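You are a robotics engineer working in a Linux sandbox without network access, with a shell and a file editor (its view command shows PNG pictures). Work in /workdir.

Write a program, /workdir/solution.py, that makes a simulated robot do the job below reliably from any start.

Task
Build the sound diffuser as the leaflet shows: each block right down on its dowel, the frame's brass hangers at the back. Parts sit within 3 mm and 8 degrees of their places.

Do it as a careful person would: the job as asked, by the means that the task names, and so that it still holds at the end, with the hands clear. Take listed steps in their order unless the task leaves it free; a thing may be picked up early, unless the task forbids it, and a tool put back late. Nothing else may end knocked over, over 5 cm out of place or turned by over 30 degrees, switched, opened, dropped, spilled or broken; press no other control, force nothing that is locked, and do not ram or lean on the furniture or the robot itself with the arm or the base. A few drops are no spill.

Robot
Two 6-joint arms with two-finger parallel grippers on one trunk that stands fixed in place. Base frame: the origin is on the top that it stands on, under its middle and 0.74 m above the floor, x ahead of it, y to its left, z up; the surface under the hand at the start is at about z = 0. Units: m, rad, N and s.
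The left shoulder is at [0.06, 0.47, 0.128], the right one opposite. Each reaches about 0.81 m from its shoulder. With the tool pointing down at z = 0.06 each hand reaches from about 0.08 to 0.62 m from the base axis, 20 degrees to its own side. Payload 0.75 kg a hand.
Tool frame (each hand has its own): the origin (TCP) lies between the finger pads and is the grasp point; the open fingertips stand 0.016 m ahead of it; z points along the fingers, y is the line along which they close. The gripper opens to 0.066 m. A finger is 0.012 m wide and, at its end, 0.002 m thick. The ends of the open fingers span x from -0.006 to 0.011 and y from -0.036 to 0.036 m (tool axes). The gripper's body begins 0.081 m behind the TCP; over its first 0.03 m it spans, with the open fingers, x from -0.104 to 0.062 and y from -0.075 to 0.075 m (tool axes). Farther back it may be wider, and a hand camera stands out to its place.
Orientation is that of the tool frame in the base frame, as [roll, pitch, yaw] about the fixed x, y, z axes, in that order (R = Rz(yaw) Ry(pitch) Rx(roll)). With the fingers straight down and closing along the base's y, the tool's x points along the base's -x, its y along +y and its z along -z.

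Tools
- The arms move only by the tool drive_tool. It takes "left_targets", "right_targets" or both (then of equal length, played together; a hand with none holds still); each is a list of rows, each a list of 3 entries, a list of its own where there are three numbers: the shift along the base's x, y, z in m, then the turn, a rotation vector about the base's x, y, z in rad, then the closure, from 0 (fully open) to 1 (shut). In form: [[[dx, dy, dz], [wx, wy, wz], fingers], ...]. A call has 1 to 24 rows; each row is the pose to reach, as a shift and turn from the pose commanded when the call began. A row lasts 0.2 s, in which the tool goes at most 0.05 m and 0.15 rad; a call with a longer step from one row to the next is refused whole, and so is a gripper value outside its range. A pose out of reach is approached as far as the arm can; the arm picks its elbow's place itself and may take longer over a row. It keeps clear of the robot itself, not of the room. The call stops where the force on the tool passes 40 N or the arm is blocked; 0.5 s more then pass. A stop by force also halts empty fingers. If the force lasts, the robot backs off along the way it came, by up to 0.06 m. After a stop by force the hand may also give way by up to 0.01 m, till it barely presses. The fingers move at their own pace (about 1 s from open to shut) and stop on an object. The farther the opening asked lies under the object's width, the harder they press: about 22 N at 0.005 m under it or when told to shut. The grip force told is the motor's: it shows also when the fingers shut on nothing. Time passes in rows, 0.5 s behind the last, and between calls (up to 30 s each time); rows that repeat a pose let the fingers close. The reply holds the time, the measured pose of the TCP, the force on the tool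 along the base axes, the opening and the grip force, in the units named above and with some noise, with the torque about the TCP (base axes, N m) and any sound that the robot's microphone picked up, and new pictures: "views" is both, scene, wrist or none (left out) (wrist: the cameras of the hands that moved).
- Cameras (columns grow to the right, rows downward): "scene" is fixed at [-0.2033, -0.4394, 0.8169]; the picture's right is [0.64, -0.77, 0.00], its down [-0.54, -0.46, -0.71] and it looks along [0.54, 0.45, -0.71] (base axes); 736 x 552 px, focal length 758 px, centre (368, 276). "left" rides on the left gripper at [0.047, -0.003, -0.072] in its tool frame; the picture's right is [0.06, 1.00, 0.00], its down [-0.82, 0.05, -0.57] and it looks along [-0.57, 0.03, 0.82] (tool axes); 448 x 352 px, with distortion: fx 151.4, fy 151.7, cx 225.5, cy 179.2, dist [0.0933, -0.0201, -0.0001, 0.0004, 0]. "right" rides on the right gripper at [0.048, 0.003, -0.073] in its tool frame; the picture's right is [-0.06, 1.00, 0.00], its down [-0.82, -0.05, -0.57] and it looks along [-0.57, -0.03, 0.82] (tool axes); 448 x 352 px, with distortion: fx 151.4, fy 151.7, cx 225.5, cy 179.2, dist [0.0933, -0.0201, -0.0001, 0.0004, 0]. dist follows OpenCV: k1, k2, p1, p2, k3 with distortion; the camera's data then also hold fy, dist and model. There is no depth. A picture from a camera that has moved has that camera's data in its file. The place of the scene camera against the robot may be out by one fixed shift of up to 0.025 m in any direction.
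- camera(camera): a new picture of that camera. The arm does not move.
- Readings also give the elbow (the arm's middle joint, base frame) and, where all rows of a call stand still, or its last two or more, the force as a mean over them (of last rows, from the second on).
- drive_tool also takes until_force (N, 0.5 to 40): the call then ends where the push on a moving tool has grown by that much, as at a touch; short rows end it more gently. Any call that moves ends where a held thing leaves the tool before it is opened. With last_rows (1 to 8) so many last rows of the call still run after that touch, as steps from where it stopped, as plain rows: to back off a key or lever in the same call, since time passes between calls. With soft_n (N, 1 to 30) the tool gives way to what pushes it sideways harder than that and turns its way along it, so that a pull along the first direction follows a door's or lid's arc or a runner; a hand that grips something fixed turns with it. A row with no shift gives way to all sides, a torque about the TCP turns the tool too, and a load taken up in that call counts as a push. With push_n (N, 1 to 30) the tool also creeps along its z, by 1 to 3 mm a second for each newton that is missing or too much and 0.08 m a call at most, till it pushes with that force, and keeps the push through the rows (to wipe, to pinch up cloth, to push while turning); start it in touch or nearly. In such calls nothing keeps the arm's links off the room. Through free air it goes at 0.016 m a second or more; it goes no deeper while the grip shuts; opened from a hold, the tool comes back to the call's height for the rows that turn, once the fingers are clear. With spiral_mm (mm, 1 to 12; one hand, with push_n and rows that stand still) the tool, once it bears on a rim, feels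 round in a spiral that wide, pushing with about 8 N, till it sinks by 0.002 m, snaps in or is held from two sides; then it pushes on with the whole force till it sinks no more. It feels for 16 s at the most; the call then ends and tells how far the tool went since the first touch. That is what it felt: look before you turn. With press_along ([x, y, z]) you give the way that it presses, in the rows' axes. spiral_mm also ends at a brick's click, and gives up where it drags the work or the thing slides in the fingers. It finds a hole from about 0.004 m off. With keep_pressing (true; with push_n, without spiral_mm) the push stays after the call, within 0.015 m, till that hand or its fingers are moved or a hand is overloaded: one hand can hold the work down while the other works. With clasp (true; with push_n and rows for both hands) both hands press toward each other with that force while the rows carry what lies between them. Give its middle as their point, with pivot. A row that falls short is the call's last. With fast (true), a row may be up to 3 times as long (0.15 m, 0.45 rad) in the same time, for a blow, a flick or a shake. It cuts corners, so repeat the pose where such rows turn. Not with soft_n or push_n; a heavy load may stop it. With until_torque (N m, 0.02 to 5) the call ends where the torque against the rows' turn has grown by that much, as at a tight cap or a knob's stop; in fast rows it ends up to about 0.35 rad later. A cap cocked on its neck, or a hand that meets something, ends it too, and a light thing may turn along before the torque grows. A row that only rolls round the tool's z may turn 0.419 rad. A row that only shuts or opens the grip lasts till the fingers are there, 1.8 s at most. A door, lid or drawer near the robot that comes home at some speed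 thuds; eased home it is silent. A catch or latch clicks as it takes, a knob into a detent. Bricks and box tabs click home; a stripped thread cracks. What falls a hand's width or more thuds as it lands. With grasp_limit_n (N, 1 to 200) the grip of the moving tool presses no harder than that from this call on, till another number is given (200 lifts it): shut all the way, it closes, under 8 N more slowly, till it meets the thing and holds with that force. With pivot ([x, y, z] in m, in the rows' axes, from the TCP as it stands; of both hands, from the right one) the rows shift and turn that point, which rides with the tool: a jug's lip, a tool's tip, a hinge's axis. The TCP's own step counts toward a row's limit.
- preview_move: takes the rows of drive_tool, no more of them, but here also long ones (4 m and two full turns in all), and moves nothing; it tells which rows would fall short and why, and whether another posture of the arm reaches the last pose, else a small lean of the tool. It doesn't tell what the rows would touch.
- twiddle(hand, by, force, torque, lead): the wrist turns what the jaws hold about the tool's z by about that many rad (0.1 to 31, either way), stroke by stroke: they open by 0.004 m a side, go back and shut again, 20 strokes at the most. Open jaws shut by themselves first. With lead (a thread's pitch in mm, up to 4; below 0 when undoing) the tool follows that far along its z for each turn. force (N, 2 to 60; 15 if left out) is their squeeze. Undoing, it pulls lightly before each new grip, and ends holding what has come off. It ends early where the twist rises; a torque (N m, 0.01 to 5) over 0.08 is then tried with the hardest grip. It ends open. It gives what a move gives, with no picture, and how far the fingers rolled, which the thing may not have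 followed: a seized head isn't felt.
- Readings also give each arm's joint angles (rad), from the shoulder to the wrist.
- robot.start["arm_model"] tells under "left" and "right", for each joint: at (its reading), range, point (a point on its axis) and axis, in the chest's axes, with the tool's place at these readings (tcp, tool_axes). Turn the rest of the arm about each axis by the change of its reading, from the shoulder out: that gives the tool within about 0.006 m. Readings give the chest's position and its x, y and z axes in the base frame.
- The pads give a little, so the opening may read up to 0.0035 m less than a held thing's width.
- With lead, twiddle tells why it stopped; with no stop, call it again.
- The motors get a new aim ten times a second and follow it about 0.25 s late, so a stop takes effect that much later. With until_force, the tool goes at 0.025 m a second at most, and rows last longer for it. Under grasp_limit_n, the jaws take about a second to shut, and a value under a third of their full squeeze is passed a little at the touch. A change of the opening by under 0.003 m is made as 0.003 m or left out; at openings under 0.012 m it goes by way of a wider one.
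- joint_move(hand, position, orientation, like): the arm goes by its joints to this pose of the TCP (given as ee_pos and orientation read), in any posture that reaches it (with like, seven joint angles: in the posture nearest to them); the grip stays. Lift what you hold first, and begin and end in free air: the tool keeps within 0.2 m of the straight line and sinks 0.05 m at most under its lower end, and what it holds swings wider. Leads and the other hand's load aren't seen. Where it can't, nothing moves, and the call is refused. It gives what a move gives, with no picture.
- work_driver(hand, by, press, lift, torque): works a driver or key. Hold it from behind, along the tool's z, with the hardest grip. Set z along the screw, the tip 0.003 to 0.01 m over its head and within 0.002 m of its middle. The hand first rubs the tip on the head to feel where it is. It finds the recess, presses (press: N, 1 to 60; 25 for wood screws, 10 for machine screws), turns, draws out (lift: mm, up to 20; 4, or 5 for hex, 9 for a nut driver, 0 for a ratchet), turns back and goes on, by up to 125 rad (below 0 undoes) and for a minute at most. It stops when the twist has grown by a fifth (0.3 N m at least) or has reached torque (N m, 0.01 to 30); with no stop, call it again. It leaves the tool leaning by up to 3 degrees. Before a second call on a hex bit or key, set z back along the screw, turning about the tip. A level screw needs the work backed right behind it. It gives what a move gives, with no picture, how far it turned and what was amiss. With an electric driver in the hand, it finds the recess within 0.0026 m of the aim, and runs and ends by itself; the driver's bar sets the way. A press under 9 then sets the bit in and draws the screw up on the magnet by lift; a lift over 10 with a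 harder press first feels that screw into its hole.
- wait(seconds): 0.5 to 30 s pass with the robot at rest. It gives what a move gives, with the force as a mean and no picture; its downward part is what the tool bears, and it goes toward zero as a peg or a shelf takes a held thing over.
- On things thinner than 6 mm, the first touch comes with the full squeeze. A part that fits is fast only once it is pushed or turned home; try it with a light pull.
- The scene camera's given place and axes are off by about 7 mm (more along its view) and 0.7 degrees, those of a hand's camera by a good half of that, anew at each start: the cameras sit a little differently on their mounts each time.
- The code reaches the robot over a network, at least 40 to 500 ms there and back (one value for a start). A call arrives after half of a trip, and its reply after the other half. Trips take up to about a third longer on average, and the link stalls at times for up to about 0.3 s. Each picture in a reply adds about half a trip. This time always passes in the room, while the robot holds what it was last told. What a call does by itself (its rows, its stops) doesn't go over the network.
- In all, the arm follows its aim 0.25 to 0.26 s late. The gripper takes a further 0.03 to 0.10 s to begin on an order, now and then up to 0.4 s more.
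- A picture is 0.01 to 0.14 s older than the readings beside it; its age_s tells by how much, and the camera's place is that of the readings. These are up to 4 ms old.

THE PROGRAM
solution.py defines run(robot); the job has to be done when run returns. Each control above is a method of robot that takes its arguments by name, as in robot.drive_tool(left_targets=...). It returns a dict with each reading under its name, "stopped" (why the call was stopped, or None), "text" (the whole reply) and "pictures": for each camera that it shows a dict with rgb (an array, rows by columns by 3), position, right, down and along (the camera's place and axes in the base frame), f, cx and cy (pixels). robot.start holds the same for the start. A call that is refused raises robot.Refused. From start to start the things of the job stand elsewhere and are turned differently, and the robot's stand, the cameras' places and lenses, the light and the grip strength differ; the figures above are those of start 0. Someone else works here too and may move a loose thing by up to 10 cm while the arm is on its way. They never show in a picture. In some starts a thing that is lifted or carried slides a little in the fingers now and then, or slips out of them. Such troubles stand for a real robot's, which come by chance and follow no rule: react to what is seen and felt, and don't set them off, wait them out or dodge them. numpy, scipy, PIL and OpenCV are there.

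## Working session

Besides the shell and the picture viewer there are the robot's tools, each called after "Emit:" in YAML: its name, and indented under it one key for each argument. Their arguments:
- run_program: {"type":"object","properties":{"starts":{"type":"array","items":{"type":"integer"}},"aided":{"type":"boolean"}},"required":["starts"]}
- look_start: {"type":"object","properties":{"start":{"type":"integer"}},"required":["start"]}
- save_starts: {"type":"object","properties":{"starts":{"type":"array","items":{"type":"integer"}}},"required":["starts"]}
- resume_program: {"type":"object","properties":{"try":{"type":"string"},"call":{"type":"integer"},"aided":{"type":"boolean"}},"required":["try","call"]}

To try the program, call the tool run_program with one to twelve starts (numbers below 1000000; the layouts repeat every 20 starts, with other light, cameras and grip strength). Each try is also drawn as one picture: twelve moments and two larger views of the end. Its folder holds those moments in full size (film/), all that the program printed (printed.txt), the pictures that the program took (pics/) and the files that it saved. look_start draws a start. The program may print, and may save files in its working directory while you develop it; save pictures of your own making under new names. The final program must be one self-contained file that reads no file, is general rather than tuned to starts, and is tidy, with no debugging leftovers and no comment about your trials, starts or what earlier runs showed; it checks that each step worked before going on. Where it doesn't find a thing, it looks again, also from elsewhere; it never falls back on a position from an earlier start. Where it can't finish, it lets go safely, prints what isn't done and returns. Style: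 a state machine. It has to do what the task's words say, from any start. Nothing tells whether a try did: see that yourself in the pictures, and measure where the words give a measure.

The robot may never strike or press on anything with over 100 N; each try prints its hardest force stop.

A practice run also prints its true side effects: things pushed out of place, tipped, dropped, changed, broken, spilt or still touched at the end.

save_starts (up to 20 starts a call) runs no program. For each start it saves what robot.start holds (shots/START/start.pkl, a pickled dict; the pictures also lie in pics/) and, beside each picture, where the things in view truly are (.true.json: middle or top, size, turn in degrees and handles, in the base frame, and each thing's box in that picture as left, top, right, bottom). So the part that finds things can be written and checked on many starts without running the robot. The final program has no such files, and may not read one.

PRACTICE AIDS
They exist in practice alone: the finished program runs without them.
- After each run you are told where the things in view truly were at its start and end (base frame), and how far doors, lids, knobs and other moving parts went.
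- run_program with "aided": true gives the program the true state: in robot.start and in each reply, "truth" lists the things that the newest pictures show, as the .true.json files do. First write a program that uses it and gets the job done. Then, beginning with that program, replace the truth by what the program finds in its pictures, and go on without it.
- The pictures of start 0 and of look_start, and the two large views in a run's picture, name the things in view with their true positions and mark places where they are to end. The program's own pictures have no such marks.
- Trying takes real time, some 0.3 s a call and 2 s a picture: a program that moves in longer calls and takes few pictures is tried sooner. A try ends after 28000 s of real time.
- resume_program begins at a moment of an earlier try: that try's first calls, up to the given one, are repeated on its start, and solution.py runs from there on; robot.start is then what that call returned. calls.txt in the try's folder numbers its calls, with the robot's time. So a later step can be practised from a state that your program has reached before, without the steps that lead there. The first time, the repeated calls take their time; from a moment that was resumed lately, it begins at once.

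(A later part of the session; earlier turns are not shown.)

```bash
cd /workdir && ls runs/042_start70410 | head -100; wc -l src/*
```

```text
calls.pkl
calls.txt
ck_020_choose.pkl
ck_020_search.pkl
ck_041_choose.pkl
ck_046_bring.pkl
ck_052_choose.pkl
ck_057_bring.pkl
ck_058_recover.pkl
ck_060_search.pkl
ck_063_choose.pkl
ck_063_recover.pkl
ck_066_search.pkl
ck_073_choose.pkl
ck_073_recover.pkl
ck_076_search.pkl
ck_079_choose.pkl
ck_079_recover.pkl
ck_082_search.pkl
ck_085_choose.pkl
ck_085_recover.pkl
ck_088_search.pkl
ck_097_choose.pkl
ck_097_recover.pkl
ck_100_search.pkl
ck_103_choose.pkl
ck_103_recover.pkl
ck_106_search.pkl
ck_109_choose.pkl
ck_109_recover.pkl
ck_112_search.pkl
ck_115_choose.pkl
ck_115_recover.pkl
ck_118_search.pkl
ck_121_choose.pkl
ck_121_recover.pkl
ck_124_search.pkl
ck_131_choose.pkl
ck_131_recover.pkl
cols.npy
film
film.png
log.txt
o_002.jpg
o_003.jpg
o_004.jpg
o_005.jpg
o_006.jpg
o_007.jpg
o_008.jpg
o_009.jpg
o_010.jpg
o_011.jpg
o_012.jpg
o_013.jpg
o_014.jpg
o_015.jpg
o_016.jpg
o_017.jpg
o_018.jpg
o_019.jpg
o_020.jpg
o_023.jpg
o_024.jpg
o_040.jpg
o_041.jpg
o_042.jpg
o_043.jpg
o_044.jpg
o_046.jpg
o_047.jpg
o_048.jpg
o_050.jpg
o_052.jpg
o_053.jpg
o_054.jpg
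o_055.jpg
o_057.jpg
o_060.jpg
o_061.jpg
o_062.jpg
o_063.jpg
o_066.jpg
o_067.jpg
o_068.jpg
o_069.jpg
o_070.jpg
o_071.jpg
o_072.jpg
o_073.jpg
o_076.jpg
o_077.jpg
o_078.jpg
o_079.jpg
o_082.jpg
o_083.jpg
o_084.jpg
o_085.jpg
o_088.jpg
o_089.jpg
   131 src/00_head.py
   192 src/10_things.py
   193 src/20_picture.py
   226 src/30_arm.py
   244 src/40_filter.py
   324 src/50_search.py
   271 src/60_room.py
   178 src/70_body.py
   570 src/80_job.py
  2329 total
```

View /workdir/runs/042_start70410/film.png

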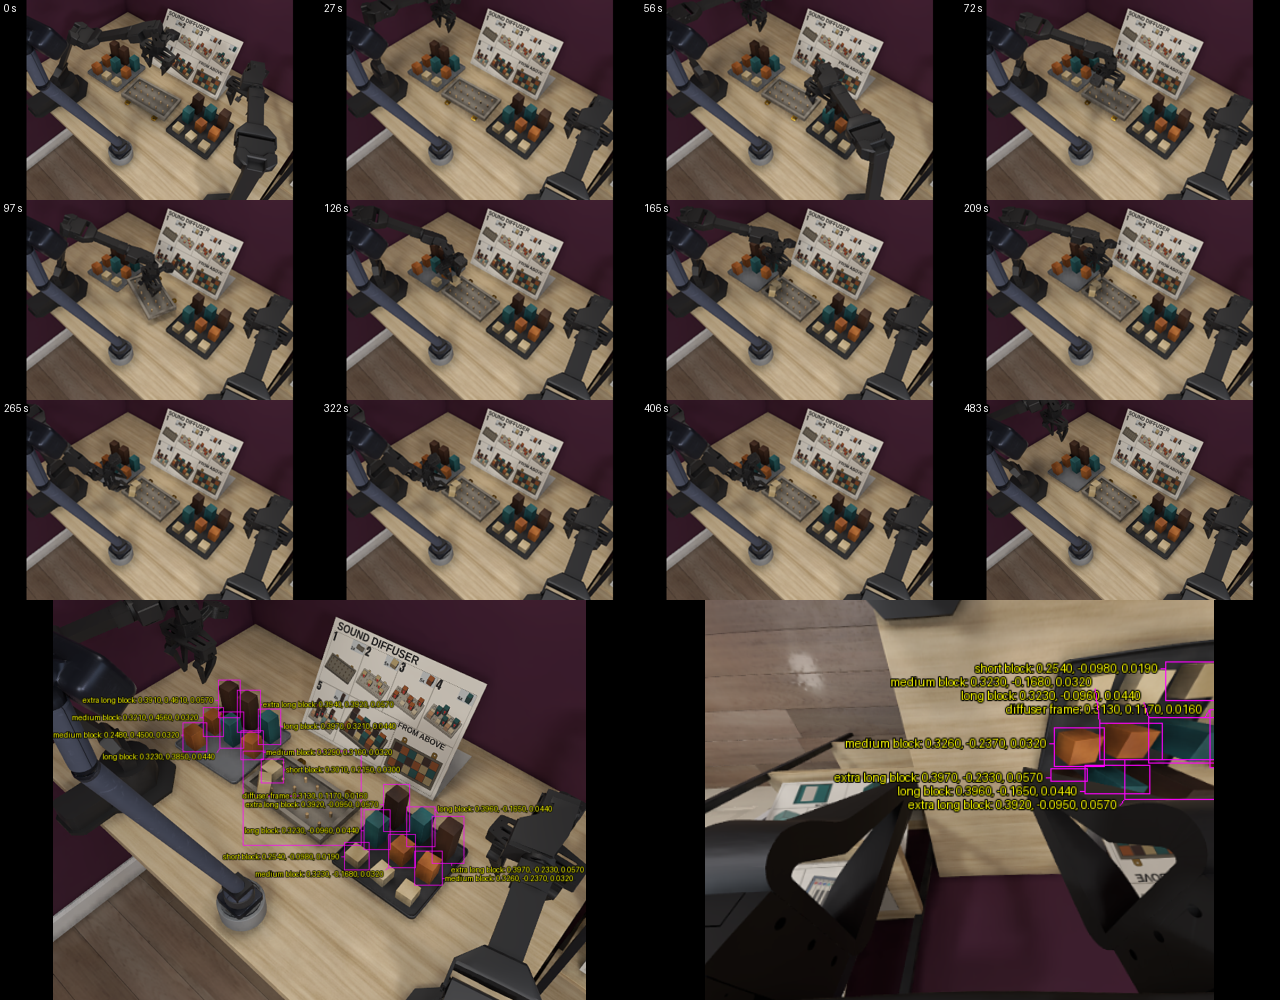

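```bash
cd /workdir && cat src/80_job.py
```

```text
# ---------------------------------------------------------------- the job

SLID = spread((0.001, 0.0003, 0.001), (0.3 * DEG, 1.2 * DEG, 0.5 * DEG))    # how a block may shift in the fingers
PUSHED = spread((0.001, 0.001, 0), (0, 0, 0.4 * DEG))                       # and the frame when it is touched
ASTRAY = spread((0.004, 0.004, 0), (0, 0, 4 * DEG)), spread(0.003, 6 * DEG)  # and a loose block: flat, or tipped
FEELERS = np.array([(0, 0), (0, 0), (1, 0), (-1, 0), (0, 1), (0, -1)]) * 0.001
BLOCKED = 5.5                   # the push in N at which a block stands on something
FIRM = 20.0                     # and that at which it is pushed no harder
PATIENCE = 20                   # setbacks and detours with no block seated, after which the job is given up
DOWEL_SPAN = PITCH + 2 * DOWEL_RADIUS


class Job(Body):
    """The state machine. Each state is a method that gives the next one."""

    def __init__(self, robot):
        super().__init__(robot)
        self.frame = self.model.frame
        self.block = self.held = None   # the block to be taken, with its planned pose in tool axes,
        self.cell = self.spot = None    # and where that goes: to a cell, or else to a pose on the table
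        self.quarter = 0                # the quarter turn in which the block is taken or put
        self.last_seen = np.array([0.3, 0.0, 0.0])
        self.fruitless = 0              # setbacks and detours since a block was last seated
        self.fumbles = 0                # setbacks with the block that is in the hand
        self.inspected = False

    def run(self):
        state = self.survey
        while state and self.fruitless < PATIENCE + 6:
            try:
                state = state()
            except (Setback, self.robot.Refused, ValueError) as trouble:
                print("Setback:", trouble)
                self.fruitless += 1
                self.fumbles += 1
                if state in (self.grasp, self.shove) and self.block in self.model.loose:
                    self.arm.mark_dead_end()
                state = self.recover
        self.report()

    # ---- looking round

    def survey(self):
        """Finds the frame with each arm's camera, and with it the arm's errors; then the leaflet and the blocks."""
        for arm in self.arms:
            self.use(arm)
            self.locate_frame()
            x, y = self.frame.place[:2]
            if arm is self.arms[0]:
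                self.read_hangers()
                self.lookout(x - 0.02, y + 0.02, 0.2, 0, 25 * DEG)
                find_leaflet(self.model, self.picture)
            self.lookout(x, y + 0.05 * arm.side, 0.2, -arm.side * 70 * DEG, 15 * DEG)
            for ahead, aside in ((-0.03, 0.27), (0.03, 0.23), (0.07, 0.31)):
                self.scan(x + ahead, y + aside * arm.side)
            self.keep_over_table()
        self.ground.stands = [block.place for block in self.model.loose]
        return self.search

    def locate_frame(self):
        """Looks for the frame from one place after another, at last in every direction."""
        known = self.frame.local is not None
        x, y = self.frame.place[:2] if known else (0.28, 0.07)
        yaw = yaw_of(self.frame.pose) if known else -np.pi / 2
        for widest in (24, 88):
            for ahead, aside in ((0.01, 0.02), (-0.06, 0), (0.07, 0), (0, 0.08), (0, -0.08), (-0.11, 0.03)):
                self.travel(self.view(x + ahead, y + aside * self.arm.side, 0.25), look=True)
                if find_frame(self.model, self.arm, self.picture, yaw + np.arange(-widest, widest + 1, 4) * DEG):
                    self.watch()
                    return
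        raise Setback("the frame is not to be seen")

    def read_hangers(self):
        """Looks on which side the bare frame's hangers are."""
        x, y = self.frame.place[:2]
        votes = np.zeros(2)
        for ahead in (0.03, -0.03, 0.09):
            self.lookout(x + ahead, y, 0.22)
            votes += hanger_votes(self.frame, self.picture)
            if abs(votes[1] - votes[0]) > 0.05:
                break
        if votes[1] > votes[0]:
            self.frame.local = self.frame.local @ upright(0, 0, 0, np.pi)

    def forget_missing(self):
        """Forgets the loose blocks near the hand that the last picture should show and doesn't. Gives them."""
        missing = [block for block in self.model.loose if block.match is not None and block.match < 0.42
                   and length((block.place - self.arm.camera[:3, 3])[:2]) < 0.2]
        for block in missing:
            self.model.lose(block)
        return missing

    def scan(self, x, y):
        """Looks down near a place. Forgets the loose blocks that are gone, and finds those that stand there.
        Doubtful ones get a second look, and so do those of bare wood: a patch of the table may pass for one."""
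        self.lookout(x, y, 0.24)
        self.forget_missing()
        picture = self.picture
        found = find_standing(self.model, self.arm, picture, picture.camera[:3, 3] + (0.05, 0, 0), 0.17)
        if found:
            self.watch()
        for block in [block for block in found if block.colour == WOOD or (block.match or 0) < 0.85]:
            self.lookout(*block.place[:2], 0.18)
            if (block.match or 0) < SURE:
                self.model.lose(block)
        return picture

    def search(self):
        """Looks for lost blocks, first where the last one was seen and then all over the table."""
        border = self.frame.place[1] - 0.06
        places = sorted(itertools.product((0.14, 0.28, 0.4), np.arange(-0.37, 0.5, 0.14)), key=lambda place: (
            length(place - self.last_seen[:2]) + 0.15 * ((place[1] < border) != (self.last_seen[1] < border))))
        first = self.last_seen[:2] - (turn(UP * 2.4 * self.fruitless) @ (0.02, 0, 0))[:2]
        for x, y in [first] + places:
            if not self.model.lost:
                break
            self.use(self.arms[int(y < border)])
            lost, picture = self.model.lost, self.scan(x, y)
            for block in [block for block in lost if block not in self.model.lost]:
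                self.examine(block, block.middle)
            for kind in {block.kind for block in self.model.lost}:
                for place in suspects(self.model, picture, kind):
                    for block in [block for block in self.model.lost if block.kind == kind][:1]:
                        self.examine(block, place)
        return self.choose

    def examine(self, block, place):
        """Looks closely how a block lies at a place. Then checks it from the side, and finds the end with the hole."""
        if not self.gaze(place, UP, (0.17, 0.21, 0.25)):
            return
        if (block.match or 0) < SURE:
            self.model.lose(block)
        if not find_fallen(self.model, self.arm, self.picture, block, place):
            return
        for end in sorted((block.pose, block.flipped(block.pose)), key=lambda end: end[2, 2]):
            if end[2, 2] < 0.3 and self.gaze(end[:3, 3], -end[:3, 2], (0.13, 0.16, 0.2), (20, 35, 50)):
                if (block.match or 0) < 0.72:
                    self.model.lose(block)
                    return
                if self.read_hole(block) is not None:
                    return

    def read_hole(self, block):
        """Swaps a block's ends if the last picture shows that its hole is in the other one. Gives whether it
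        had to, or None if the picture shows neither end."""
        for is_top, end in enumerate((block.pose, block.flipped(block.pose))):
            hole = shows_hole(self.model, self.picture, end)
            if hole is not None:
                swap = hole == is_top
                if swap:
                    self.model.put(block, None, block.flipped(block.pose), spread(0.001, 1 * DEG))
                return swap
        return None

    # ---- turning the frame

    def turn_frame(self):
        """Lifts the bare frame by its two middle dowels and turns it till the hangers are at the back."""
        frame, model = self.frame, self.model
        self.use(self.nearest_arms(frame)[0])
        arm, room = self.arm, Room(model, frame)
        outline = np.vstack([rectangle(FRAME_OUTER, z, 0.01)[0] for z in (0, RIM_Z)])
        for way in frame_ways(frame):
            held = inverse(way[0]) @ frame.pose
            if arm.traces(way) and room.clearance(np.vstack([carry(held, outline), PALM]), way[1:]) > 0.006:
                break
        else:
            raise Setback("the frame has no room to turn")
        arm.closure = 0.0
        for height in (0.06, 0.02):
            self.travel(raised(frame.pose @ inverse(held), height), look=True)
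            if not self.sees(frame, 4 * PUSHED):
                raise Setback("the frame is not where it was")
        self.move(frame.pose @ inverse(held), speed=0.01)
        self.set_opening(0.0)
        if abs(arm.opening - DOWEL_SPAN) > 0.005:
            raise Setback("the fingers have missed the dowels")
        model.put(frame, arm, held, np.zeros(6))
        for tool in way[1:]:
            self.move(tool, free=False)
        return self.lower_frame

    def lower_frame(self):
        """Puts the frame down where it hangs, and looks how it lies."""
        arm, frame = self.arm, self.frame
        held, flat = frame.local, upright(*frame.place[:2], 0, yaw_of(frame.pose))
        self.model.put(frame, None, flat, spread((0.01, 0.01, 2e-4), (1e-4, 1e-4, 0.05)))
        if abs(arm.opening - DOWEL_SPAN) < 0.005:
            self.move(flat @ inverse(held), speed=0.006, free=False)
        self.set_opening(FULL_OPENING)
        self.move(raised(arm.pose, 0.06), free=False)
        self.locate_frame()
        self.read_hangers()
        self.fruitless += 1
        return self.choose

    # ---- choosing the next move

    def cell_pose(self, cell):
        return self.frame.pose @ pose(None, cell_place(cell))

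    def open_cells(self, kind):
        return [cell for cell in CELLS if cell not in self.frame.seated and LEAFLET[cell[0]][cell[1]] == kind]

    def hangers_at_back(self):
        return abs(wrapped(yaw_of(self.frame.pose) + np.pi / 2)) < 25 * DEG

    def in_frame(self, block):
        """Whether a part of a loose block lies over the inside of the frame."""
        points = block_points(block, inverse(self.frame.pose) @ block.pose)
        return (abs(points[:, :2]) < FRAME_INNER).all(1).any()

    def choose(self):
        """Picks the next move: a block of the leaflet's present step to a cell, or else a detour."""
        kinds = [kind for kind in range(4) if self.open_cells(kind)]
        if self.fruitless >= PATIENCE:
            return self.finish
        if not kinds:
            return self.inspect
        if not self.frame.seated and not self.hangers_at_back():
            return self.turn_frame
        due = [block for block in self.model.loose if block.kind == kinds[0]]
        strays = [block for block in self.model.loose if self.in_frame(block)]
        blocks = strays or due
        if not blocks:
            raise Setback("no %s block is to be seen" % NAMES[kinds[0]])
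        if len(strays) < 2 and self.plan_seating([block for block in blocks if block in due]):
            return self.approach
        self.fruitless += 1
        if any(self.plan_detour(block) for block in blocks) or any(self.plan_clearing(block) for block in blocks):
            return self.approach
        if any(self.plan_shove(block) for block in blocks):
            return self.shove
        if self.forget_dead_ends():
            return self.choose
        for block in blocks:
            self.last_seen = block.place
            self.model.lose(block)
        raise Setback("no arm gets at the %s block" % NAMES[blocks[0].kind])

    def forget_dead_ends(self):
        """Lets the arms try everything again. Gives whether they had ruled out anything."""
        count = sum(len(arm.dead_ends) for arm in self.arms)
        for arm in self.arms:
            arm.dead_ends.clear()
        return count > 0

    def adopt(self, arm, block, grips, cell, spot):
        """Takes up a plan with the first of the grips, if there is any."""
        if grips:
            self.use(arm)
            self.block, self.held, self.cell, self.spot = block, grips[0][1], cell, spot
        return bool(grips)

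    def plan_seating(self, blocks):
        """Plans to take one of the blocks straight to a cell. Each arm begins on its own side."""
        def rank(option):
            arm, block, cell = option
            return ((block.place[1] - self.frame.place[1]) * arm.side < 0, arm is not self.arm,
                    -self.cell_pose(cell)[1, 3] * arm.side, block.place[0])

        options = [(arm, block, cell) for arm in self.arms for block in blocks for cell in self.open_cells(block.kind)]
        return any(self.adopt(arm, block, transfers(arm, Room(self.model, block), block, block.pose,
                                                    self.cell_pose(cell), top_grips(block)), cell, None)
                   for arm, block, cell in sorted(options, key=rank))

    def plan_detour(self, block, hindered=None):
        """Plans to put a block where an arm can take it a stage further: from its head to its side, from there
        to its foot, and from there to a cell. A block that hinders another only has to get away from that."""
        room = Room(self.model, block)
        spots = [spot for arms in (self.arms, self.arms[:1], self.arms[1:]) for spot in self.ground.spots(room, arms)
                 if not hindered or length(spot[:3, 3] - hindered.middle) > 0.14]
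        grips = top_grips(block) if tilt_of(block.pose) < 10 * DEG else turning_grips(block)
        taking = [(arm, usable(arm, room, block, block.pose, grips, WIDE)) for arm in self.nearest_arms(block)]
        if not any(grips for _, grips in taking):
            return False
        goals = [self.cell_pose(cell) for cell in self.open_cells(block.kind)]
        for places, next_grips in zip(resting_places(block, spots), (top_grips, turning_grips, turning_grips)):
            onward = [(arm, delivering(arm, room, block, goals, next_grips(block))) for arm in self.arms]
            goals = []
            for spot in places:
                if hindered or any(usable(arm, room, block, spot, grips, WIDE) for arm, grips in onward):
                    goals.append(spot)
                    if any(self.adopt(arm, block, usable(arm, room, block, spot, grips, LOOSE), None, spot)
                           for arm, grips in taking):
                        return True
        return False

    def plan_clearing(self, block):
        """Plans to take away a neighbour that keeps the hands from a block."""
        others = sorted(self.model.loose, key=lambda other: length(other.middle - block.middle))[1:5]
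        grips, tried = top_grips(block) + turning_grips(block), []
        for gone in itertools.chain(*(itertools.combinations(others, count) for count in range(5))):
            room = Room(self.model, block, *gone)
            if any(usable(arm, room, block, block.pose, grips, WIDE) for arm in self.arms):
                if not gone or any(self.plan_detour(other, block) for other in gone if other not in tried):
                    return bool(gone)
                tried += gone
        return False

    def plan_shove(self, block):
        """Plans to push a block that the hands can't take till they have ample room, or else a little way."""
        room, grips = Room(self.model, block), turning_grips(block)[::5]
        shifts = slides(room, self.ground, block)
        roomy = (shift for shift in shifts
                 if any(usable(arm, room, block, shifted(block.pose, shift), grips, FULL_OPENING) for arm in self.arms))
        for shift in itertools.chain(roomy, shifts):
            for arm in self.nearest_arms(block):
                tool = pushing_pose(arm, room, block, shift)
                if tool is not None:
                    return self.adopt(arm, block, [(0, inverse(tool) @ block.pose)], None, shifted(block.pose, shift))
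        return False

    def shove(self):
        """Pushes the block with the shut fingers. Where it has got to is then found out afresh."""
        block, shift = self.block, self.spot[:3, 3] - self.block.place
        self.set_opening(0.0)
        for stage in range(3):
            way = push_way(block.pose @ inverse(self.held), shift)
            (self.move if stage else self.travel)(way[stage], look=True)
            self.watch()
        self.last_seen = block.middle + shift
        self.model.lose(block)
        self.move(way[-2], speed=0.008, free=False)
        self.move(way[-3], speed=0.01, free=False)
        return self.recover

    # ---- taking a block

    def grip_pose(self, height=0.0):
        return backed(quarter_turns(self.block.pose)[self.quarter] @ inverse(self.held), height)

    def approach(self):
        """Goes above the block and checks that it and its neighbours are still there."""
        arm, block, room = self.arm, self.block, Room(self.model, self.block)
        self.last_seen = block.place
        self.quarter = access(arm, room, block, block.pose, self.held, WIDE)[0]
        if self.quarter is None:
            raise Setback("the hand has no room at the block")
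        spare = room.clearance(hand_points(WIDE), [self.grip_pose()]) - (WIDE / 2 - HALF)
        arm.closure = 1 - (WIDE + np.clip(spare, 0, 0.012)) / FULL_OPENING
        self.travel(self.grip_pose(0.055), look=True)
        self.check_target(0.008)
        if self.read_hole(block):
            raise Setback("the block is the wrong way round")
        if self.forget_missing():
            raise Setback("another block is not where it was")
        return self.grasp

    def check_target(self, tolerance):
        """Makes sure that the last picture shows the block to be taken about where it seemed to be. After many
        setbacks a poorer likeness has to do."""
        block, before = self.block, self.block.pose
        self.watch()
        share = self.match(block, *ASTRAY, enough=0.74)
        if share < SURE - 0.006 * self.fruitless or apart(block.pose, before, 0.06) > tolerance:
            self.model.lose(block)
            raise Setback("the block is not where it seemed to be")

    def grasp(self):
        """Goes down by sight, shuts the fingers and lifts the block."""
        arm, block, model = self.arm, self.block, self.model
        for height in (0.032, 0.0):
            self.move(self.grip_pose(height), look=True)
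            self.check_target(0.005)
        if apart(self.grip_pose(), arm.pose, 0.06) > 0.002:
            self.move(self.grip_pose())
        if apart(self.grip_pose(), arm.pose, 0.06) > 0.005:
            raise Setback("the fingers do not get to the block")
        self.set_opening(0.0)
        if abs(arm.opening - 2 * HALF) > 0.004:
            raise Setback("the fingers have missed the block")
        held = inverse(arm.pose) @ quarter_turns(block.pose)[self.quarter]
        held[1, 3] = 0
        model.put(block, arm, held, spread(0.002, 2 * DEG))
        self.fumbles = 0
        rise = Room(model).headroom(block_points(block, held), arm.pose, HOVER)
        self.move(raised(arm.pose, max(rise, 0.03)), look=True)
        self.check_block()
        return self.bring

    # ---- putting it down

    def goal(self):
        return quarter_turns(self.spot if self.cell is None else self.cell_pose(self.cell))[self.quarter]

    def put_pose(self, height, offset=(0, 0)):
        return shifted(self.goal(), self.frame.pose[:3, :2] @ offset + UP * height) @ inverse(self.block.local)

    def misfit(self, offset=(0, 0)):
        """How the held block lies against its goal."""
        return gap(self.block.pose, shifted(self.goal(), self.frame.pose[:3, :2] @ offset))

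    def check_block(self):
        """Takes in the last picture, and makes sure of how the block sits in the fingers."""
        self.model.loosen(self.block, SLID)
        self.watch()
        if self.match(self.block, 4 * SLID, 10 * SLID, enough=0.88) < 0.5:
            raise Setback("the block is not in the fingers as it was")

    def check_both(self):
        """Likewise, and makes sure of the frame if the block is on its way into it."""
        self.model.loosen(self.frame, PUSHED)
        self.check_block()
        if self.cell and self.match(self.frame, 4 * PUSHED) < SURE:
            raise Setback("the frame is not where it was")

    def bring(self):
        """Carries the block till it hovers over its goal."""
        arm, block, room = self.arm, self.block, Room(self.model)
        self.quarter = 0
        self.quarter = access(arm, room, block, self.goal(), block.local, LOOSE)[0]
        if self.quarter is None:
            return self.stow
        rise = room.headroom(block_points(block, block.local), self.put_pose(0), HOVER)
        self.travel(self.put_pose(max(rise, HOVER)), look=True)
        self.check_both()
        return self.insert if self.cell else self.set_down

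    def line_up(self, height, offset):
        """Brings the block's foot to a height, and by sight to an offset from the dowel."""
        for attempt in range(6):
            self.move(self.put_pose(height, offset), speed=0.01, look=attempt == 0)
            if attempt == 0:
                self.check_both()
            misfit = self.misfit(offset)
            if length(misfit[:2]) < 0.0012 + 0.0003 * attempt and length(misfit[3:]) < (1 + 0.3 * attempt) * DEG:
                return
        raise Setback("the block does not come into line")

    def push_past(self, height, offset):
        """Lowers the block gently. Gives whether its foot gets under the height."""
        for beyond in (0.003, 0.006, 0.009):
            self.move(self.put_pose(height - beyond, offset), speed=0.005, free=False)
            if self.misfit()[2] < height:
                return True
            if self.arm.force[2] > BLOCKED:
                break
        self.move(raised(self.arm.pose, 0.007), speed=0.005, free=False)
        return False

    def insert(self):
        """Takes the block down past its neighbours' tops and onto the dowel, a short push at a time."""
        for height, offset in passes(self.frame, self.cell):
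            for feeler in FEELERS:
                self.line_up(height + 0.005, offset + feeler)
                if self.push_past(height - 0.0035, offset + feeler):
                    break
            else:
                raise Setback("the block does not go down")
        return self.press

    def press(self):
        """Pushes the block down to the frame's floor. If that fails once more, a finger may be holding it up,
        so it is left to slide down by itself."""
        for depth in (0.004, 0.007, 0.01):
            self.move(self.put_pose(-depth), speed=0.006, free=False, look=True)
            self.check_both()
            if self.misfit()[2] < 0.0016:
                return self.release
            if self.arm.force[2] > FIRM:
                break
        if self.fumbles:
            return self.release
        raise Setback("the block sticks on its dowel")

    def set_down(self):
        self.line_up(0.008, np.zeros(2))
        self.move(self.put_pose(-0.003), speed=0.005, free=False)
        return self.release

    def release(self):
        """Lets go, withdraws and checks how the block stands."""
        arm, block, model, goal = self.arm, self.block, self.model, self.goal()
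        self.last_seen = goal[:3, 3]
        self.set_opening(LOOSE)
        if self.cell:
            model.seat(block, self.cell, goal)
            model.loosen(self.frame, PUSHED)
        else:
            model.put(block, None, goal, spread(0.001, 1 * DEG))
        self.move(raised(arm.pose, 0.045), look=True)
        seen, misfit = self.sees(block, spread(0.002, 3 * DEG)), self.misfit()
        home = length(misfit[:3]) < 0.003 and misfit[2] < 0.002 and length(misfit[3:]) < 5 * DEG
        if not seen or self.cell and not home:
            model.lose(block)
            raise Setback("the block is not where it was put")
        if self.cell:
            self.fruitless = 0
            self.forget_dead_ends()
        return self.choose

    # ---- trouble, and the end

    def recover(self):
        """Gets the hand clear and finds out how things stand."""
        arm, model = self.arm, self.model
        if self.frame.parent is arm:
            return self.lower_frame
        if self.load and abs(arm.opening - 2 * HALF) > 0.008:
            self.last_seen = self.load.middle
            model.lose(self.load)
        if self.load and self.fumbles > 4:
            return self.let_go
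        if not self.load and arm.opening > 0.004:
            self.set_opening(np.clip(arm.opening + 0.004, LOOSE, FULL_OPENING))
        for rise in np.arange(0.17 - arm.pose[2, 3], 0.005, -0.02):
            if arm.line(raised(arm.pose, rise), arm.joints) is not None:
                self.move(raised(arm.pose, rise), free=False)
                break
        if not self.load:
            arm.closure = min(arm.closure, 1 - LOOSE / FULL_OPENING)
        if self.load and (self.fumbles > 2 or self.fruitless >= PATIENCE):
            return self.stow
        if self.fruitless >= PATIENCE:
            return self.finish
        if not all(each.registered for each in self.arms):
            return self.survey
        self.locate_frame()
        return self.bring if self.load else self.search

    def stow(self):
        """Finds a place on the table for a held block that doesn't get to its goal."""
        block, room = self.block, Room(self.model)
        self.cell = None
        self.fruitless += 1
        for self.spot in itertools.chain(*resting_places(block, self.ground.spots(room, [self.arm]))):
            if usable(self.arm, room, block, self.spot, [(0, block.local)], LOOSE):
                return self.bring
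        return self.let_go

    def let_go(self):
        """The last resort with a held block: lowers it over a free spot till it touches, and opens the fingers."""
        arm, block = self.arm, self.block
        for spot in self.ground.spots(Room(self.model), [arm]):
            with contextlib.suppress(Setback):
                self.travel(shifted(arm.pose, (spot[:3, 3] - block.middle) * (1, 1, 0)))
                break
        self.last_seen = block.middle
        self.lower_to_touch(block_points(block, block.pose)[:, 2].min() + 0.005)
        self.model.lose(block)
        self.set_opening(LOOSE)
        return self.recover

    def inspect(self):
        """Looks at the whole diffuser from above."""
        self.lookout(*self.frame.place[:2], 0.24)
        if self.match(self.frame, 4 * PUSHED) < SURE:
            raise Setback("the diffuser does not look as it should")
        self.inspected = True
        return self.finish

    def finish(self):
        for arm in self.arms:
            self.park(arm)

    def report(self):
        """Prints what is not done."""
        if self.frame.local is None or not self.hangers_at_back():
            print("Not done: the frame does not lie with its hangers at the back.")
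        for kind, name in enumerate(NAMES):
            if self.open_cells(kind):
                print("Not done: %d of the %s blocks." % (len(self.open_cells(kind)), name))
        print("The diffuser is built." if self.inspected else "The diffuser has not passed the last look.")


def run(robot):
    Job(robot).run()
```

```bash
cd /workdir && cat src/60_room.py; cat src/00_head.py
```

```text
# ---------------------------------------------------------------- planning

WIDE, LOOSE = 0.048, 0.045              # the least opening to take a block, and that to let it go
HOVER = 0.022                           # the room under a block or the fingertips before they go down
STANDOFF = 0.006                        # the room between the fingers and a block before they push it
# Points in tool axes on the gripper's body, the box on its back, the camera and the wrist.
PALM = np.vstack([lattice((-0.104, 0.062, 9), (-0.075, 0.075, 8), (-0.111, -0.081, 2)),
                  carry(pose(turn((0, 25 * DEG, 0)), (-0.0825, 0, -0.105)),
                        lattice((-0.028, 0.02, 3), (-0.024, 0.024, 3), (-0.04, 0, 4))),
                  carry(pose(turn((0, -35 * DEG, 0)), (0.047, 0, -0.072)),
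                        lattice((-0.014, 0.014, 3), (-0.014, 0.014, 3), (-0.02, 0.004, 2))),
                  lattice((-0.04, 0.04, 3), (-0.04, 0.04, 3), (-0.24, -0.15, 3))])


def hand_points(opening):
    """Points on the outside of a hand in tool axes: the wedges of the fingers, then the rest."""
    fingers = np.vstack([
        lattice((-0.006 - 0.37 * back, 0.011 + 0.2 * back, 3), (0, 0.003 + 0.38 * back + 1.5 * back ** 2, 2),
                (0, 0, 1)) + (0, opening / 2, 0.0175 - back)
        for back in (0, 0.005, 0.01, 0.016, 0.023, 0.03, 0.04, 0.052, 0.066, 0.08, 0.095)])
    return np.vstack([fingers, fingers * (1, -1, 1), PALM])


def block_points(block, held):
    """Points on a held block in tool axes."""
    return carry(held, lattice((-HALF, HALF, 4), (-HALF, HALF, 4), (0, block.length, 5)))


def grip(lean, height):
    """A block's pose in tool axes when the hand leans so against it and the pads touch it at that height."""
    axes = pointing(0, lean * DEG)
    return inverse(pose(axes, UP * height - axes @ PAD))


def top_grips(block):
    """The grips that can put a block on a dowel, each with a cost. Deep ones are the cheapest."""
    grips = []
    for lean, depth in itertools.product((0, 8, 15, 22, 30), (0.027, 0.0195, 0.016)):
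        tip = min(pointing(0, lean * DEG)[2] @ ((x, 0, 0.0175) - PAD) for x in (-0.002, 0.01))
        if depth < block.length - 0.009:
            grips.append((abs(lean - 15) * 0.05 + (0.027 - depth) * 150, grip(lean, block.length - depth - tip)))
    return grips


def turning_grips(block):
    """Grips from all round, to turn a block over. Deep ones near its middle are the cheapest."""
    aside = max(0.0, block.length / 2 - 0.02)
    grips = [(abs(shift) * 20 + back * 300, pose(None, (0, 0, back)) @ grip(lean, block.length / 2 + shift))
             for lean in range(-180, 180, 10) for shift in {-aside, 0.0, aside} for back in (0.004, 0.01)]
    return [(cost, held) for cost, held in grips if distance(PALM, held, block.boxes) > 0.01]


def quarter_turns(at):
    """The four poses in which a block fills the same place."""
    return [at @ upright(0, 0, 0, k * np.pi / 2) for k in range(4)]


def backed(tool, height):
    """The tool drawn back upwards, but square to the line along which the fingers close."""
    return shifted(tool, unit(UP - tool[:3, 1] * tool[2, 1]) * height)


class Room:
    """The obstacles as they stand now, apart from the things left out."""

    def __init__(self, model, *left_out):
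        self.things = [Fixture(thing.pose, *thing.boxes) for thing in model.things + model.fixtures
                       if thing not in left_out and not isinstance(thing.parent, Arm)]
        if model.frame.local is not None and model.frame not in left_out:
            low, high = box(DOWEL_RADIUS, DOWEL_RADIUS, 0, DOWEL)
            self.things.append(Fixture(model.frame.pose, *[(cell_place(cell) + low, cell_place(cell) + high)
                                                           for cell in CELLS]))
        self.radii = np.array([length(abs(np.array(thing.boxes)).max(1)).max() for thing in self.things])
        self.places = np.array([thing.place for thing in self.things])

    def clearance(self, points, tools, least=0.04, table=True):
        """The least room (up to the given one) round points in tool axes with the tool at each of the poses."""
        for tool in tools:
            moved = carry(tool, points)
            least = min(least, moved[:, 2].min()) if table else least
            for number in np.flatnonzero(length(self.places - tool[:3, 3]) < self.radii + 0.2):
                near = length(moved - self.places[number]) < self.radii[number] + max(least, 0)
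                if near.any():
                    least = min(least, distance(moved[near], self.things[number].pose, self.things[number].boxes))
        return least

    def heights(self, places):
        """How high the obstacles stand at these places of the table."""
        sky = np.r_[places.mean(0), 100.0]
        return (1 - np.minimum(cast(self.things, sky, np.c_[places, np.zeros(len(places))])[0], 1)) * sky[2]

    def headroom(self, points, tool, margin):
        """How far the tool has to rise for the points to be above all that lies near them."""
        for rise in np.arange(0, 0.2, 0.005):
            if self.clearance(points, [raised(tool, rise)]) >= margin:
                return rise
        return 0.2

    def route(self, arm, goal, points, margin=0.02):
        """Paths of postures from the arm's pose to the goal: straight up, across, and straight down."""
        end, best = arm.posture(goal), (-1.0, None)
        if end is None:
            return None
        rises = (0, 0.02, 0.04, 0.06, 0.085, 0.11, 0.14)
        ups, downs = ([arm.line(raised(tool, rise), joints) for rise in rises]
                      for tool, joints in ((arm.pose, arm.joints), (goal, end)))
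        ups, downs = ([path for path in paths if path is not None] or [joints[None]]
                      for paths, joints in ((ups, arm.joints), (downs, end)))
        for up, down in sorted(itertools.product(ups, downs), key=lambda both: len(both[0]) + len(both[1])):
            for tuck in (0, 0.25):
                shares = np.linspace(0, 1, int(abs(down[-1] - up[-1]).max() / 0.06) + 3)[:, None]
                swing = up[-1] + shares * (down[-1] - up[-1]) + np.sin(shares * np.pi) * tuck * np.array(
                    [0, -1, 0.3, 0, 0.7, 0])
                if max(map(arm.elbow_out, swing)) > max(arm.bound, arm.elbow_out(swing[0])) + 0.01:
                    continue
                room = self.clearance(points, [arm.true_chain(joints)[0] for joints in swing])
                if room > best[0]:
                    best = room, [path for path in (up, swing, down[::-1]) if abs(path[-1] - path[0]).max() > 1e-3]
                if room >= margin:
                    return best[1]
        return best[1] if best[0] > 0.004 else None


def access(arm, room, block, at, held, opening, spare=0.0):
    """The cheapest quarter turn in which the arm gets down to a block's pose, and its cost. A plan asks for
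    some reach and room to spare."""
    best = None, np.inf
    for quarter, turned in enumerate(quarter_turns(at)):
        tool = turned @ inverse(held)
        if (tool[2, 2] > -0.45 + 10 * spare or abs(tool[2, 1]) > 0.75
                or not FOLDED + spare < arm.stretch(tool) < REACH - spare):
            continue
        clear = room.clearance(hand_points(opening), [backed(tool, rise) for rise in (0, 0.02, 0.05)])
        lowest = carry(tool, PALM)[:, 2].min()
        if clear < 0.001 + 0.35 * spare or lowest < 0.005 + 1.8 * spare:
            continue
        top = raised(tool, 0.055)
        top = raised(top, spare + max(room.headroom(block_points(block, held), top, HOVER),
                                      room.headroom(hand_points(opening), top, 0.007 + spare)))
        joints = arm.posture(top)
        if (joints is None or arm.stretch(top) > REACH - spare or arm.shuns(tool, top)
                or arm.cramped(arm.line(tool, joints), 30 * spare)):
            continue
        cost = (max(0, 0.01 - clear) * 200 + max(0, 0.03 - lowest) * 80 + max(0, 0.75 + tool[2, 2]) * 8
                + max(0, arm.stretch(top) - 0.54) * 40 + max(0, 0.2 - arm.stretch(tool)) * 100
                + abs(joints[3]) * 0.5 + max(0, 0.4 - joints[4]) * 4 + abs(joints[5]) * 0.3)
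        best = min(best, (quarter, cost), key=lambda item: item[1])
    return best


def usable(arm, room, block, at, grips, opening):
    """Those of the grips with which the arm gets down to a block's pose, with that cost added, cheapest first."""
    grips = [(cost + access(arm, room, block, at, held, opening, 0.005)[1], held) for cost, held in grips]
    return sorted([each for each in grips if each[0] < np.inf], key=lambda each: each[0])


def transfers(arm, room, block, start, goal, grips):
    """Those of the grips with which the arm takes the block from one pose to another, cheapest first."""
    if max(length(at[:3, 3] - arm.shoulder) for at in (start, goal)) > REACH + WRIST:
        return []
    return usable(arm, room, block, start, usable(arm, room, block, goal, grips, LOOSE), WIDE)


def delivering(arm, room, block, goals, grips):
    """Those of the grips with which the arm can put the block down at one of the goals."""
    return [each for each in grips if any(usable(arm, room, block, goal, [each], LOOSE) for goal in goals)]


def resting_places(block, spots):
    """The poses in which a block may be put at free spots: standing, lying, and standing on its head."""
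    standing = [spot @ upright(0, 0, 0, yaw) for spot in spots for yaw in (0, np.pi / 4)]
    flat = pose(turn((0, np.pi / 2, 0)), (-block.length / 2, 0, HALF))
    lying = [spot @ upright(0, 0, 0, k * np.pi / 2) @ flat for spot in standing for k in range(4)]
    return standing, lying, [block.flipped(spot) for spot in standing]


def slides(room, ground, block):
    """The level shifts that a block can make without meeting a thing or a tray's edge, the shortest first."""
    core = block_points(block, np.eye(4)) * 0.85 + UP * block.length * 0.075
    side = unit(min(block.pose[:3, :3].T, key=lambda axis: abs(axis[2])) * (1, 1, 0))
    shifts, on_tray = [], ground.near_stands(carry(block.pose, core), 0.035)
    for eighth in (0, 2, 4, 6, 1, 3, 5, 7):
        for way in np.arange(1, 15) * 0.01:
            shift = turn(UP * eighth * np.pi / 4) @ side * way
            at = shifted(block.pose, shift)
            meets_tray = not on_tray and ground.near_stands(carry(at, core), 0.022)
            if meets_tray or room.clearance(core, [at]) < 0 or at[0, 3] < 0.06:
                break
            shifts.append(shift)
    return [shift for way in (0.03, 0.05, 0.08, 0.11, 0.14) for shift in shifts if np.isclose(length(shift), way)]


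def push_way(tool, shift):
    """The tool's poses as it goes down, pushes and rises."""
    end = shifted(tool, shift + unit(shift) * STANDOFF)
    return [raised(tool, 0.07), raised(tool, 0.03), tool, shifted(tool, shift / 2), end, raised(end, 0.07)]


def pushing_pose(arm, room, block, shift):
    """A pose behind a block from which the shut fingers can push it by a shift, or None."""
    hand, heading = hand_points(0.0), np.arctan2(shift[1], shift[0])
    for height, lean, eighth in itertools.product((-0.007, 0.011), (0, 20, 40), (0, 4, 2, 6, 1, 3, 5, 7)):
        axes = pointing(heading + eighth * np.pi / 4, lean * DEG)
        tool = pose(axes, block.middle + UP * height - axes @ (PAD[0], 0, 0.0175))
        while any(distance(carry(raised(tool, rise), hand), block.pose, block.boxes) < STANDOFF for rise in (0, 0.02)):
            tool = shifted(tool, -0.002 * unit(shift))
        way = push_way(tool, shift)
        if (all(FOLDED < arm.stretch(each) < REACH - 0.005 for each in way) and not arm.shuns(*way)
                and room.clearance(hand, way) > 0.004 and arm.traces(way)):
            return tool
    return None


def frame_ways(frame):
    """Ways for the tool to lift the frame by its two middle dowels, turn it square with its hangers at the
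    back and put it down. Each is a list of poses; those that move it least come first."""
    start, angle = frame.pose, wrapped(-np.pi / 2 - yaw_of(frame.pose))
    for nearer, spin, side in itertools.product((0, 0.02, 0.04), (angle, angle - np.sign(angle) * 2 * np.pi), (1, -1)):
        axes = pointing(side * np.pi / 2, 0)
        tool = pose(axes, UP * (FLOOR_Z + 0.0125) - axes @ PAD)
        lifted = [upright(start[0, 3] - nearer, start[1, 3], 0.03, yaw_of(start) + spin * share)
                  for share in np.linspace(0, 1, 9)]
        yield [at @ tool for at in [start, raised(start, 0.03)] + lifted]


def passes(frame, cell):
    """The heights at which a block meets something on its way down to a cell. With each comes the offset from
    the dowel that leaves the most room there, and that the taller neighbours allow."""
    offsets, rooms = grid(np.zeros(2), 0.0018, 0.0003), []
    for other, block in frame.seated.items():
        step = np.array([other[1] - cell[1], cell[0] - other[0]])
        if abs(step).max() == 1:
            rooms.append((block.length, np.where(step, PITCH - 2 * HALF - offsets * step, -1).max(1)))
    result = []
    for height in sorted({top for top, _ in rooms}, reverse=True):
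        ahead = np.min([room for top, room in rooms if top == height], axis=0)
        squeeze = sum(np.minimum(room + 0.0002, 0) for top, room in rooms if top > height)
        result.append((height, offsets[(np.minimum(ahead, 0.0026) + 3 * squeeze - 0.2 * length(offsets)).argmax()]))
    return result + [(DOWEL, np.zeros(2))]


class Ground:
    """Where a block may be stood: where pictures have shown the bare table, and where blocks stood at first."""

    def __init__(self):
        self.points = lattice((0.05, 0.6, 56), (-0.8, 0.8, 161), (0, 0, 1)).reshape(56, 161, 3)
        self.bare = np.zeros((56, 161), np.uint8)
        self.stands = []

    def watch(self, picture):
        pixels, shown = picture.project(self.points)
        shown &= (picture.at(picture.covered, pixels) == 0) & (length(self.points - picture.camera[:3, 3]) < 0.45)
        self.bare[shown] = picture.at(picture.table, pixels)[shown] > 0.5

    def near_stands(self, points, reach):
        return any(length((points - stand)[:, :2]).min() < reach for stand in self.stands)

    def extent(self, side):
        """How far the table has been seen to go to one side."""
        return (self.points[0, self.bare.sum(0) >= 5, 1] * side).max(initial=0)

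    def spots(self, room, arms):
        """Free places that lie apart from each other. Those with more room and nearer the arms come first."""
        free = cv2.blur(self.bare.astype(np.float32), (9, 9), borderType=cv2.BORDER_CONSTANT) > 0.96
        places = np.vstack([self.points[::2, ::2][free[::2, ::2]]] + self.stands)
        rooms = np.array([room.clearance(UP[None] * 0.02, [pose(None, place)], 0.09, False) for place in places])
        ways = np.max([abs(length(places - arm.shoulder) - 0.38) for arm in arms], axis=0)
        rated = np.where(rooms > 0.045, 1 + 2 * rooms - ways, 0)
        return best_poses(np.array([pose(None, place) for place in places]), rated, 6, 0.06, 0)
"""Builds the sound diffuser: eighteen blocks go on the dowels of a frame, shortest first.

The arms' readings are only roughly true, so all fine work is done by sight. Each picture of a hand
camera is matched against the edges of the frame, the blocks and the fingers, and one Kalman filter
keeps the places of the things together with the errors of the arms and of the cameras' mounts.
"""
import contextlib
import itertools

import cv2
import numpy as np
from scipy.spatial.transform import Rotation

# The kinds of block in the order of the leaflet's steps, and its view from above (back row first).
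SHORT, MEDIUM, LONG, EXTRA = range(4)
NAMES = ("short", "medium", "long", "extra long")
LENGTHS = (0.030, 0.055, 0.080, 0.105)
LEAFLET = ((EXTRA, MEDIUM, LONG, SHORT, EXTRA, MEDIUM),
           (SHORT, LONG, EXTRA, MEDIUM, SHORT, LONG),
           (MEDIUM, EXTRA, SHORT, LONG, MEDIUM, SHORT))

# Colours: those of the four kinds (bare wood looks like a short block), then the frame's, then any.
WOOD, GREY, ANY = SHORT, 4, 5

# Sizes of the parts in m. The frame's x runs along its rows, its y towards the hangers.
HALF, BEVEL = 0.019, 0.00015
PITCH = 0.0391
FRAME_OUTER = np.array([0.1299, 0.0711])
FRAME_INNER = np.array([0.1180, 0.0593])
FLOOR_Z, RIM_Z = 0.015, 0.025
DOWEL, DOWEL_RADIUS = 0.016, 0.0038
TRAY_Z = 0.004

# The outline of a finger in tool axes, y counted from its pad: knuckle, both corners of the tip, root.
FINGER = np.array([[0.0174, 0.0212, -0.0277], [0.0087, 0.0002, 0.0179],
                   [-0.0011, -0.0002, 0.0169], [-0.0243, 0.0063, -0.0453]])
PAD = np.array([0.003, 0.0, 0.008])     # the middle of the pads' touch on a block
FULL_OPENING = 0.066

DEG = np.pi / 180
UP = np.array([0.0, 0.0, 1.0])


# ---------------------------------------------------------------- poses

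def turn(vector):
    """The rotation matrix of a rotation vector."""
    return cv2.Rodrigues(np.asarray(vector, float))[0]


def pose(rotation=None, place=None):
    matrix = np.eye(4)
    if rotation is not None:
        matrix[:3, :3] = rotation
    if place is not None:
        matrix[:3, 3] = place
    return matrix


def upright(x, y, z, yaw):
    return pose(turn(UP * yaw), (x, y, z))


def inverse(matrix):
    return pose(matrix[:3, :3].T, -matrix[:3, :3].T @ matrix[:3, 3])


def carry(matrix, points):
    return points @ matrix[:3, :3].T + matrix[:3, 3]


def nudged(matrix, step):
    """The pose shifted by step[:3] and turned about its own origin by step[3:]."""
    return pose(turn(step[3:]) @ matrix[:3, :3], matrix[:3, 3] + step[:3])


def shifted(matrix, shift):
    return pose(None, shift) @ matrix


def raised(matrix, height):
    return shifted(matrix, UP * height)


def gap(goal, matrix):
    """The step by which matrix has to be nudged to become goal."""
    spin = Rotation.from_matrix(goal[:3, :3] @ matrix[:3, :3].T).as_rotvec()
    return np.r_[goal[:3, 3] - matrix[:3, 3], spin]


def apart(first, second, lever):
    """How far two poses lie apart. A turn counts by what it moves the end of a lever."""
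    step = gap(first, second)
    return max(length(step[:3]), length(step[3:]) * lever)


def yaw_of(matrix):
    return np.arctan2(matrix[1, 0] - matrix[0, 1], matrix[0, 0] + matrix[1, 1])


def tilt_of(matrix):
    return np.arccos(np.clip(matrix[2, 2], -1, 1))


def wrapped(angle, period=2 * np.pi):
    return (angle + period / 2) % period - period / 2


def length(vectors):
    return np.linalg.norm(vectors, axis=-1)


def pairs(items):
    return list(zip(items, items[1:]))


def unit(vectors):
    return vectors / (length(vectors)[..., None] + 1e-12)


def spread(shift, spin):
    """Six standard deviations of a pose from those of its place and of its turn."""
    return np.r_[np.broadcast_to(shift, 3), np.broadcast_to(spin, 3)]


def twist_map(axes, origin):
    """Maps a step in these axes and about this origin to a step in base axes about the base's origin."""
    matrix = np.zeros((6, 6))
    matrix[:3, :3] = matrix[3:, 3:] = axes
    matrix[:3, 3:] = np.cross(origin, axes.T).T
    return matrix
```

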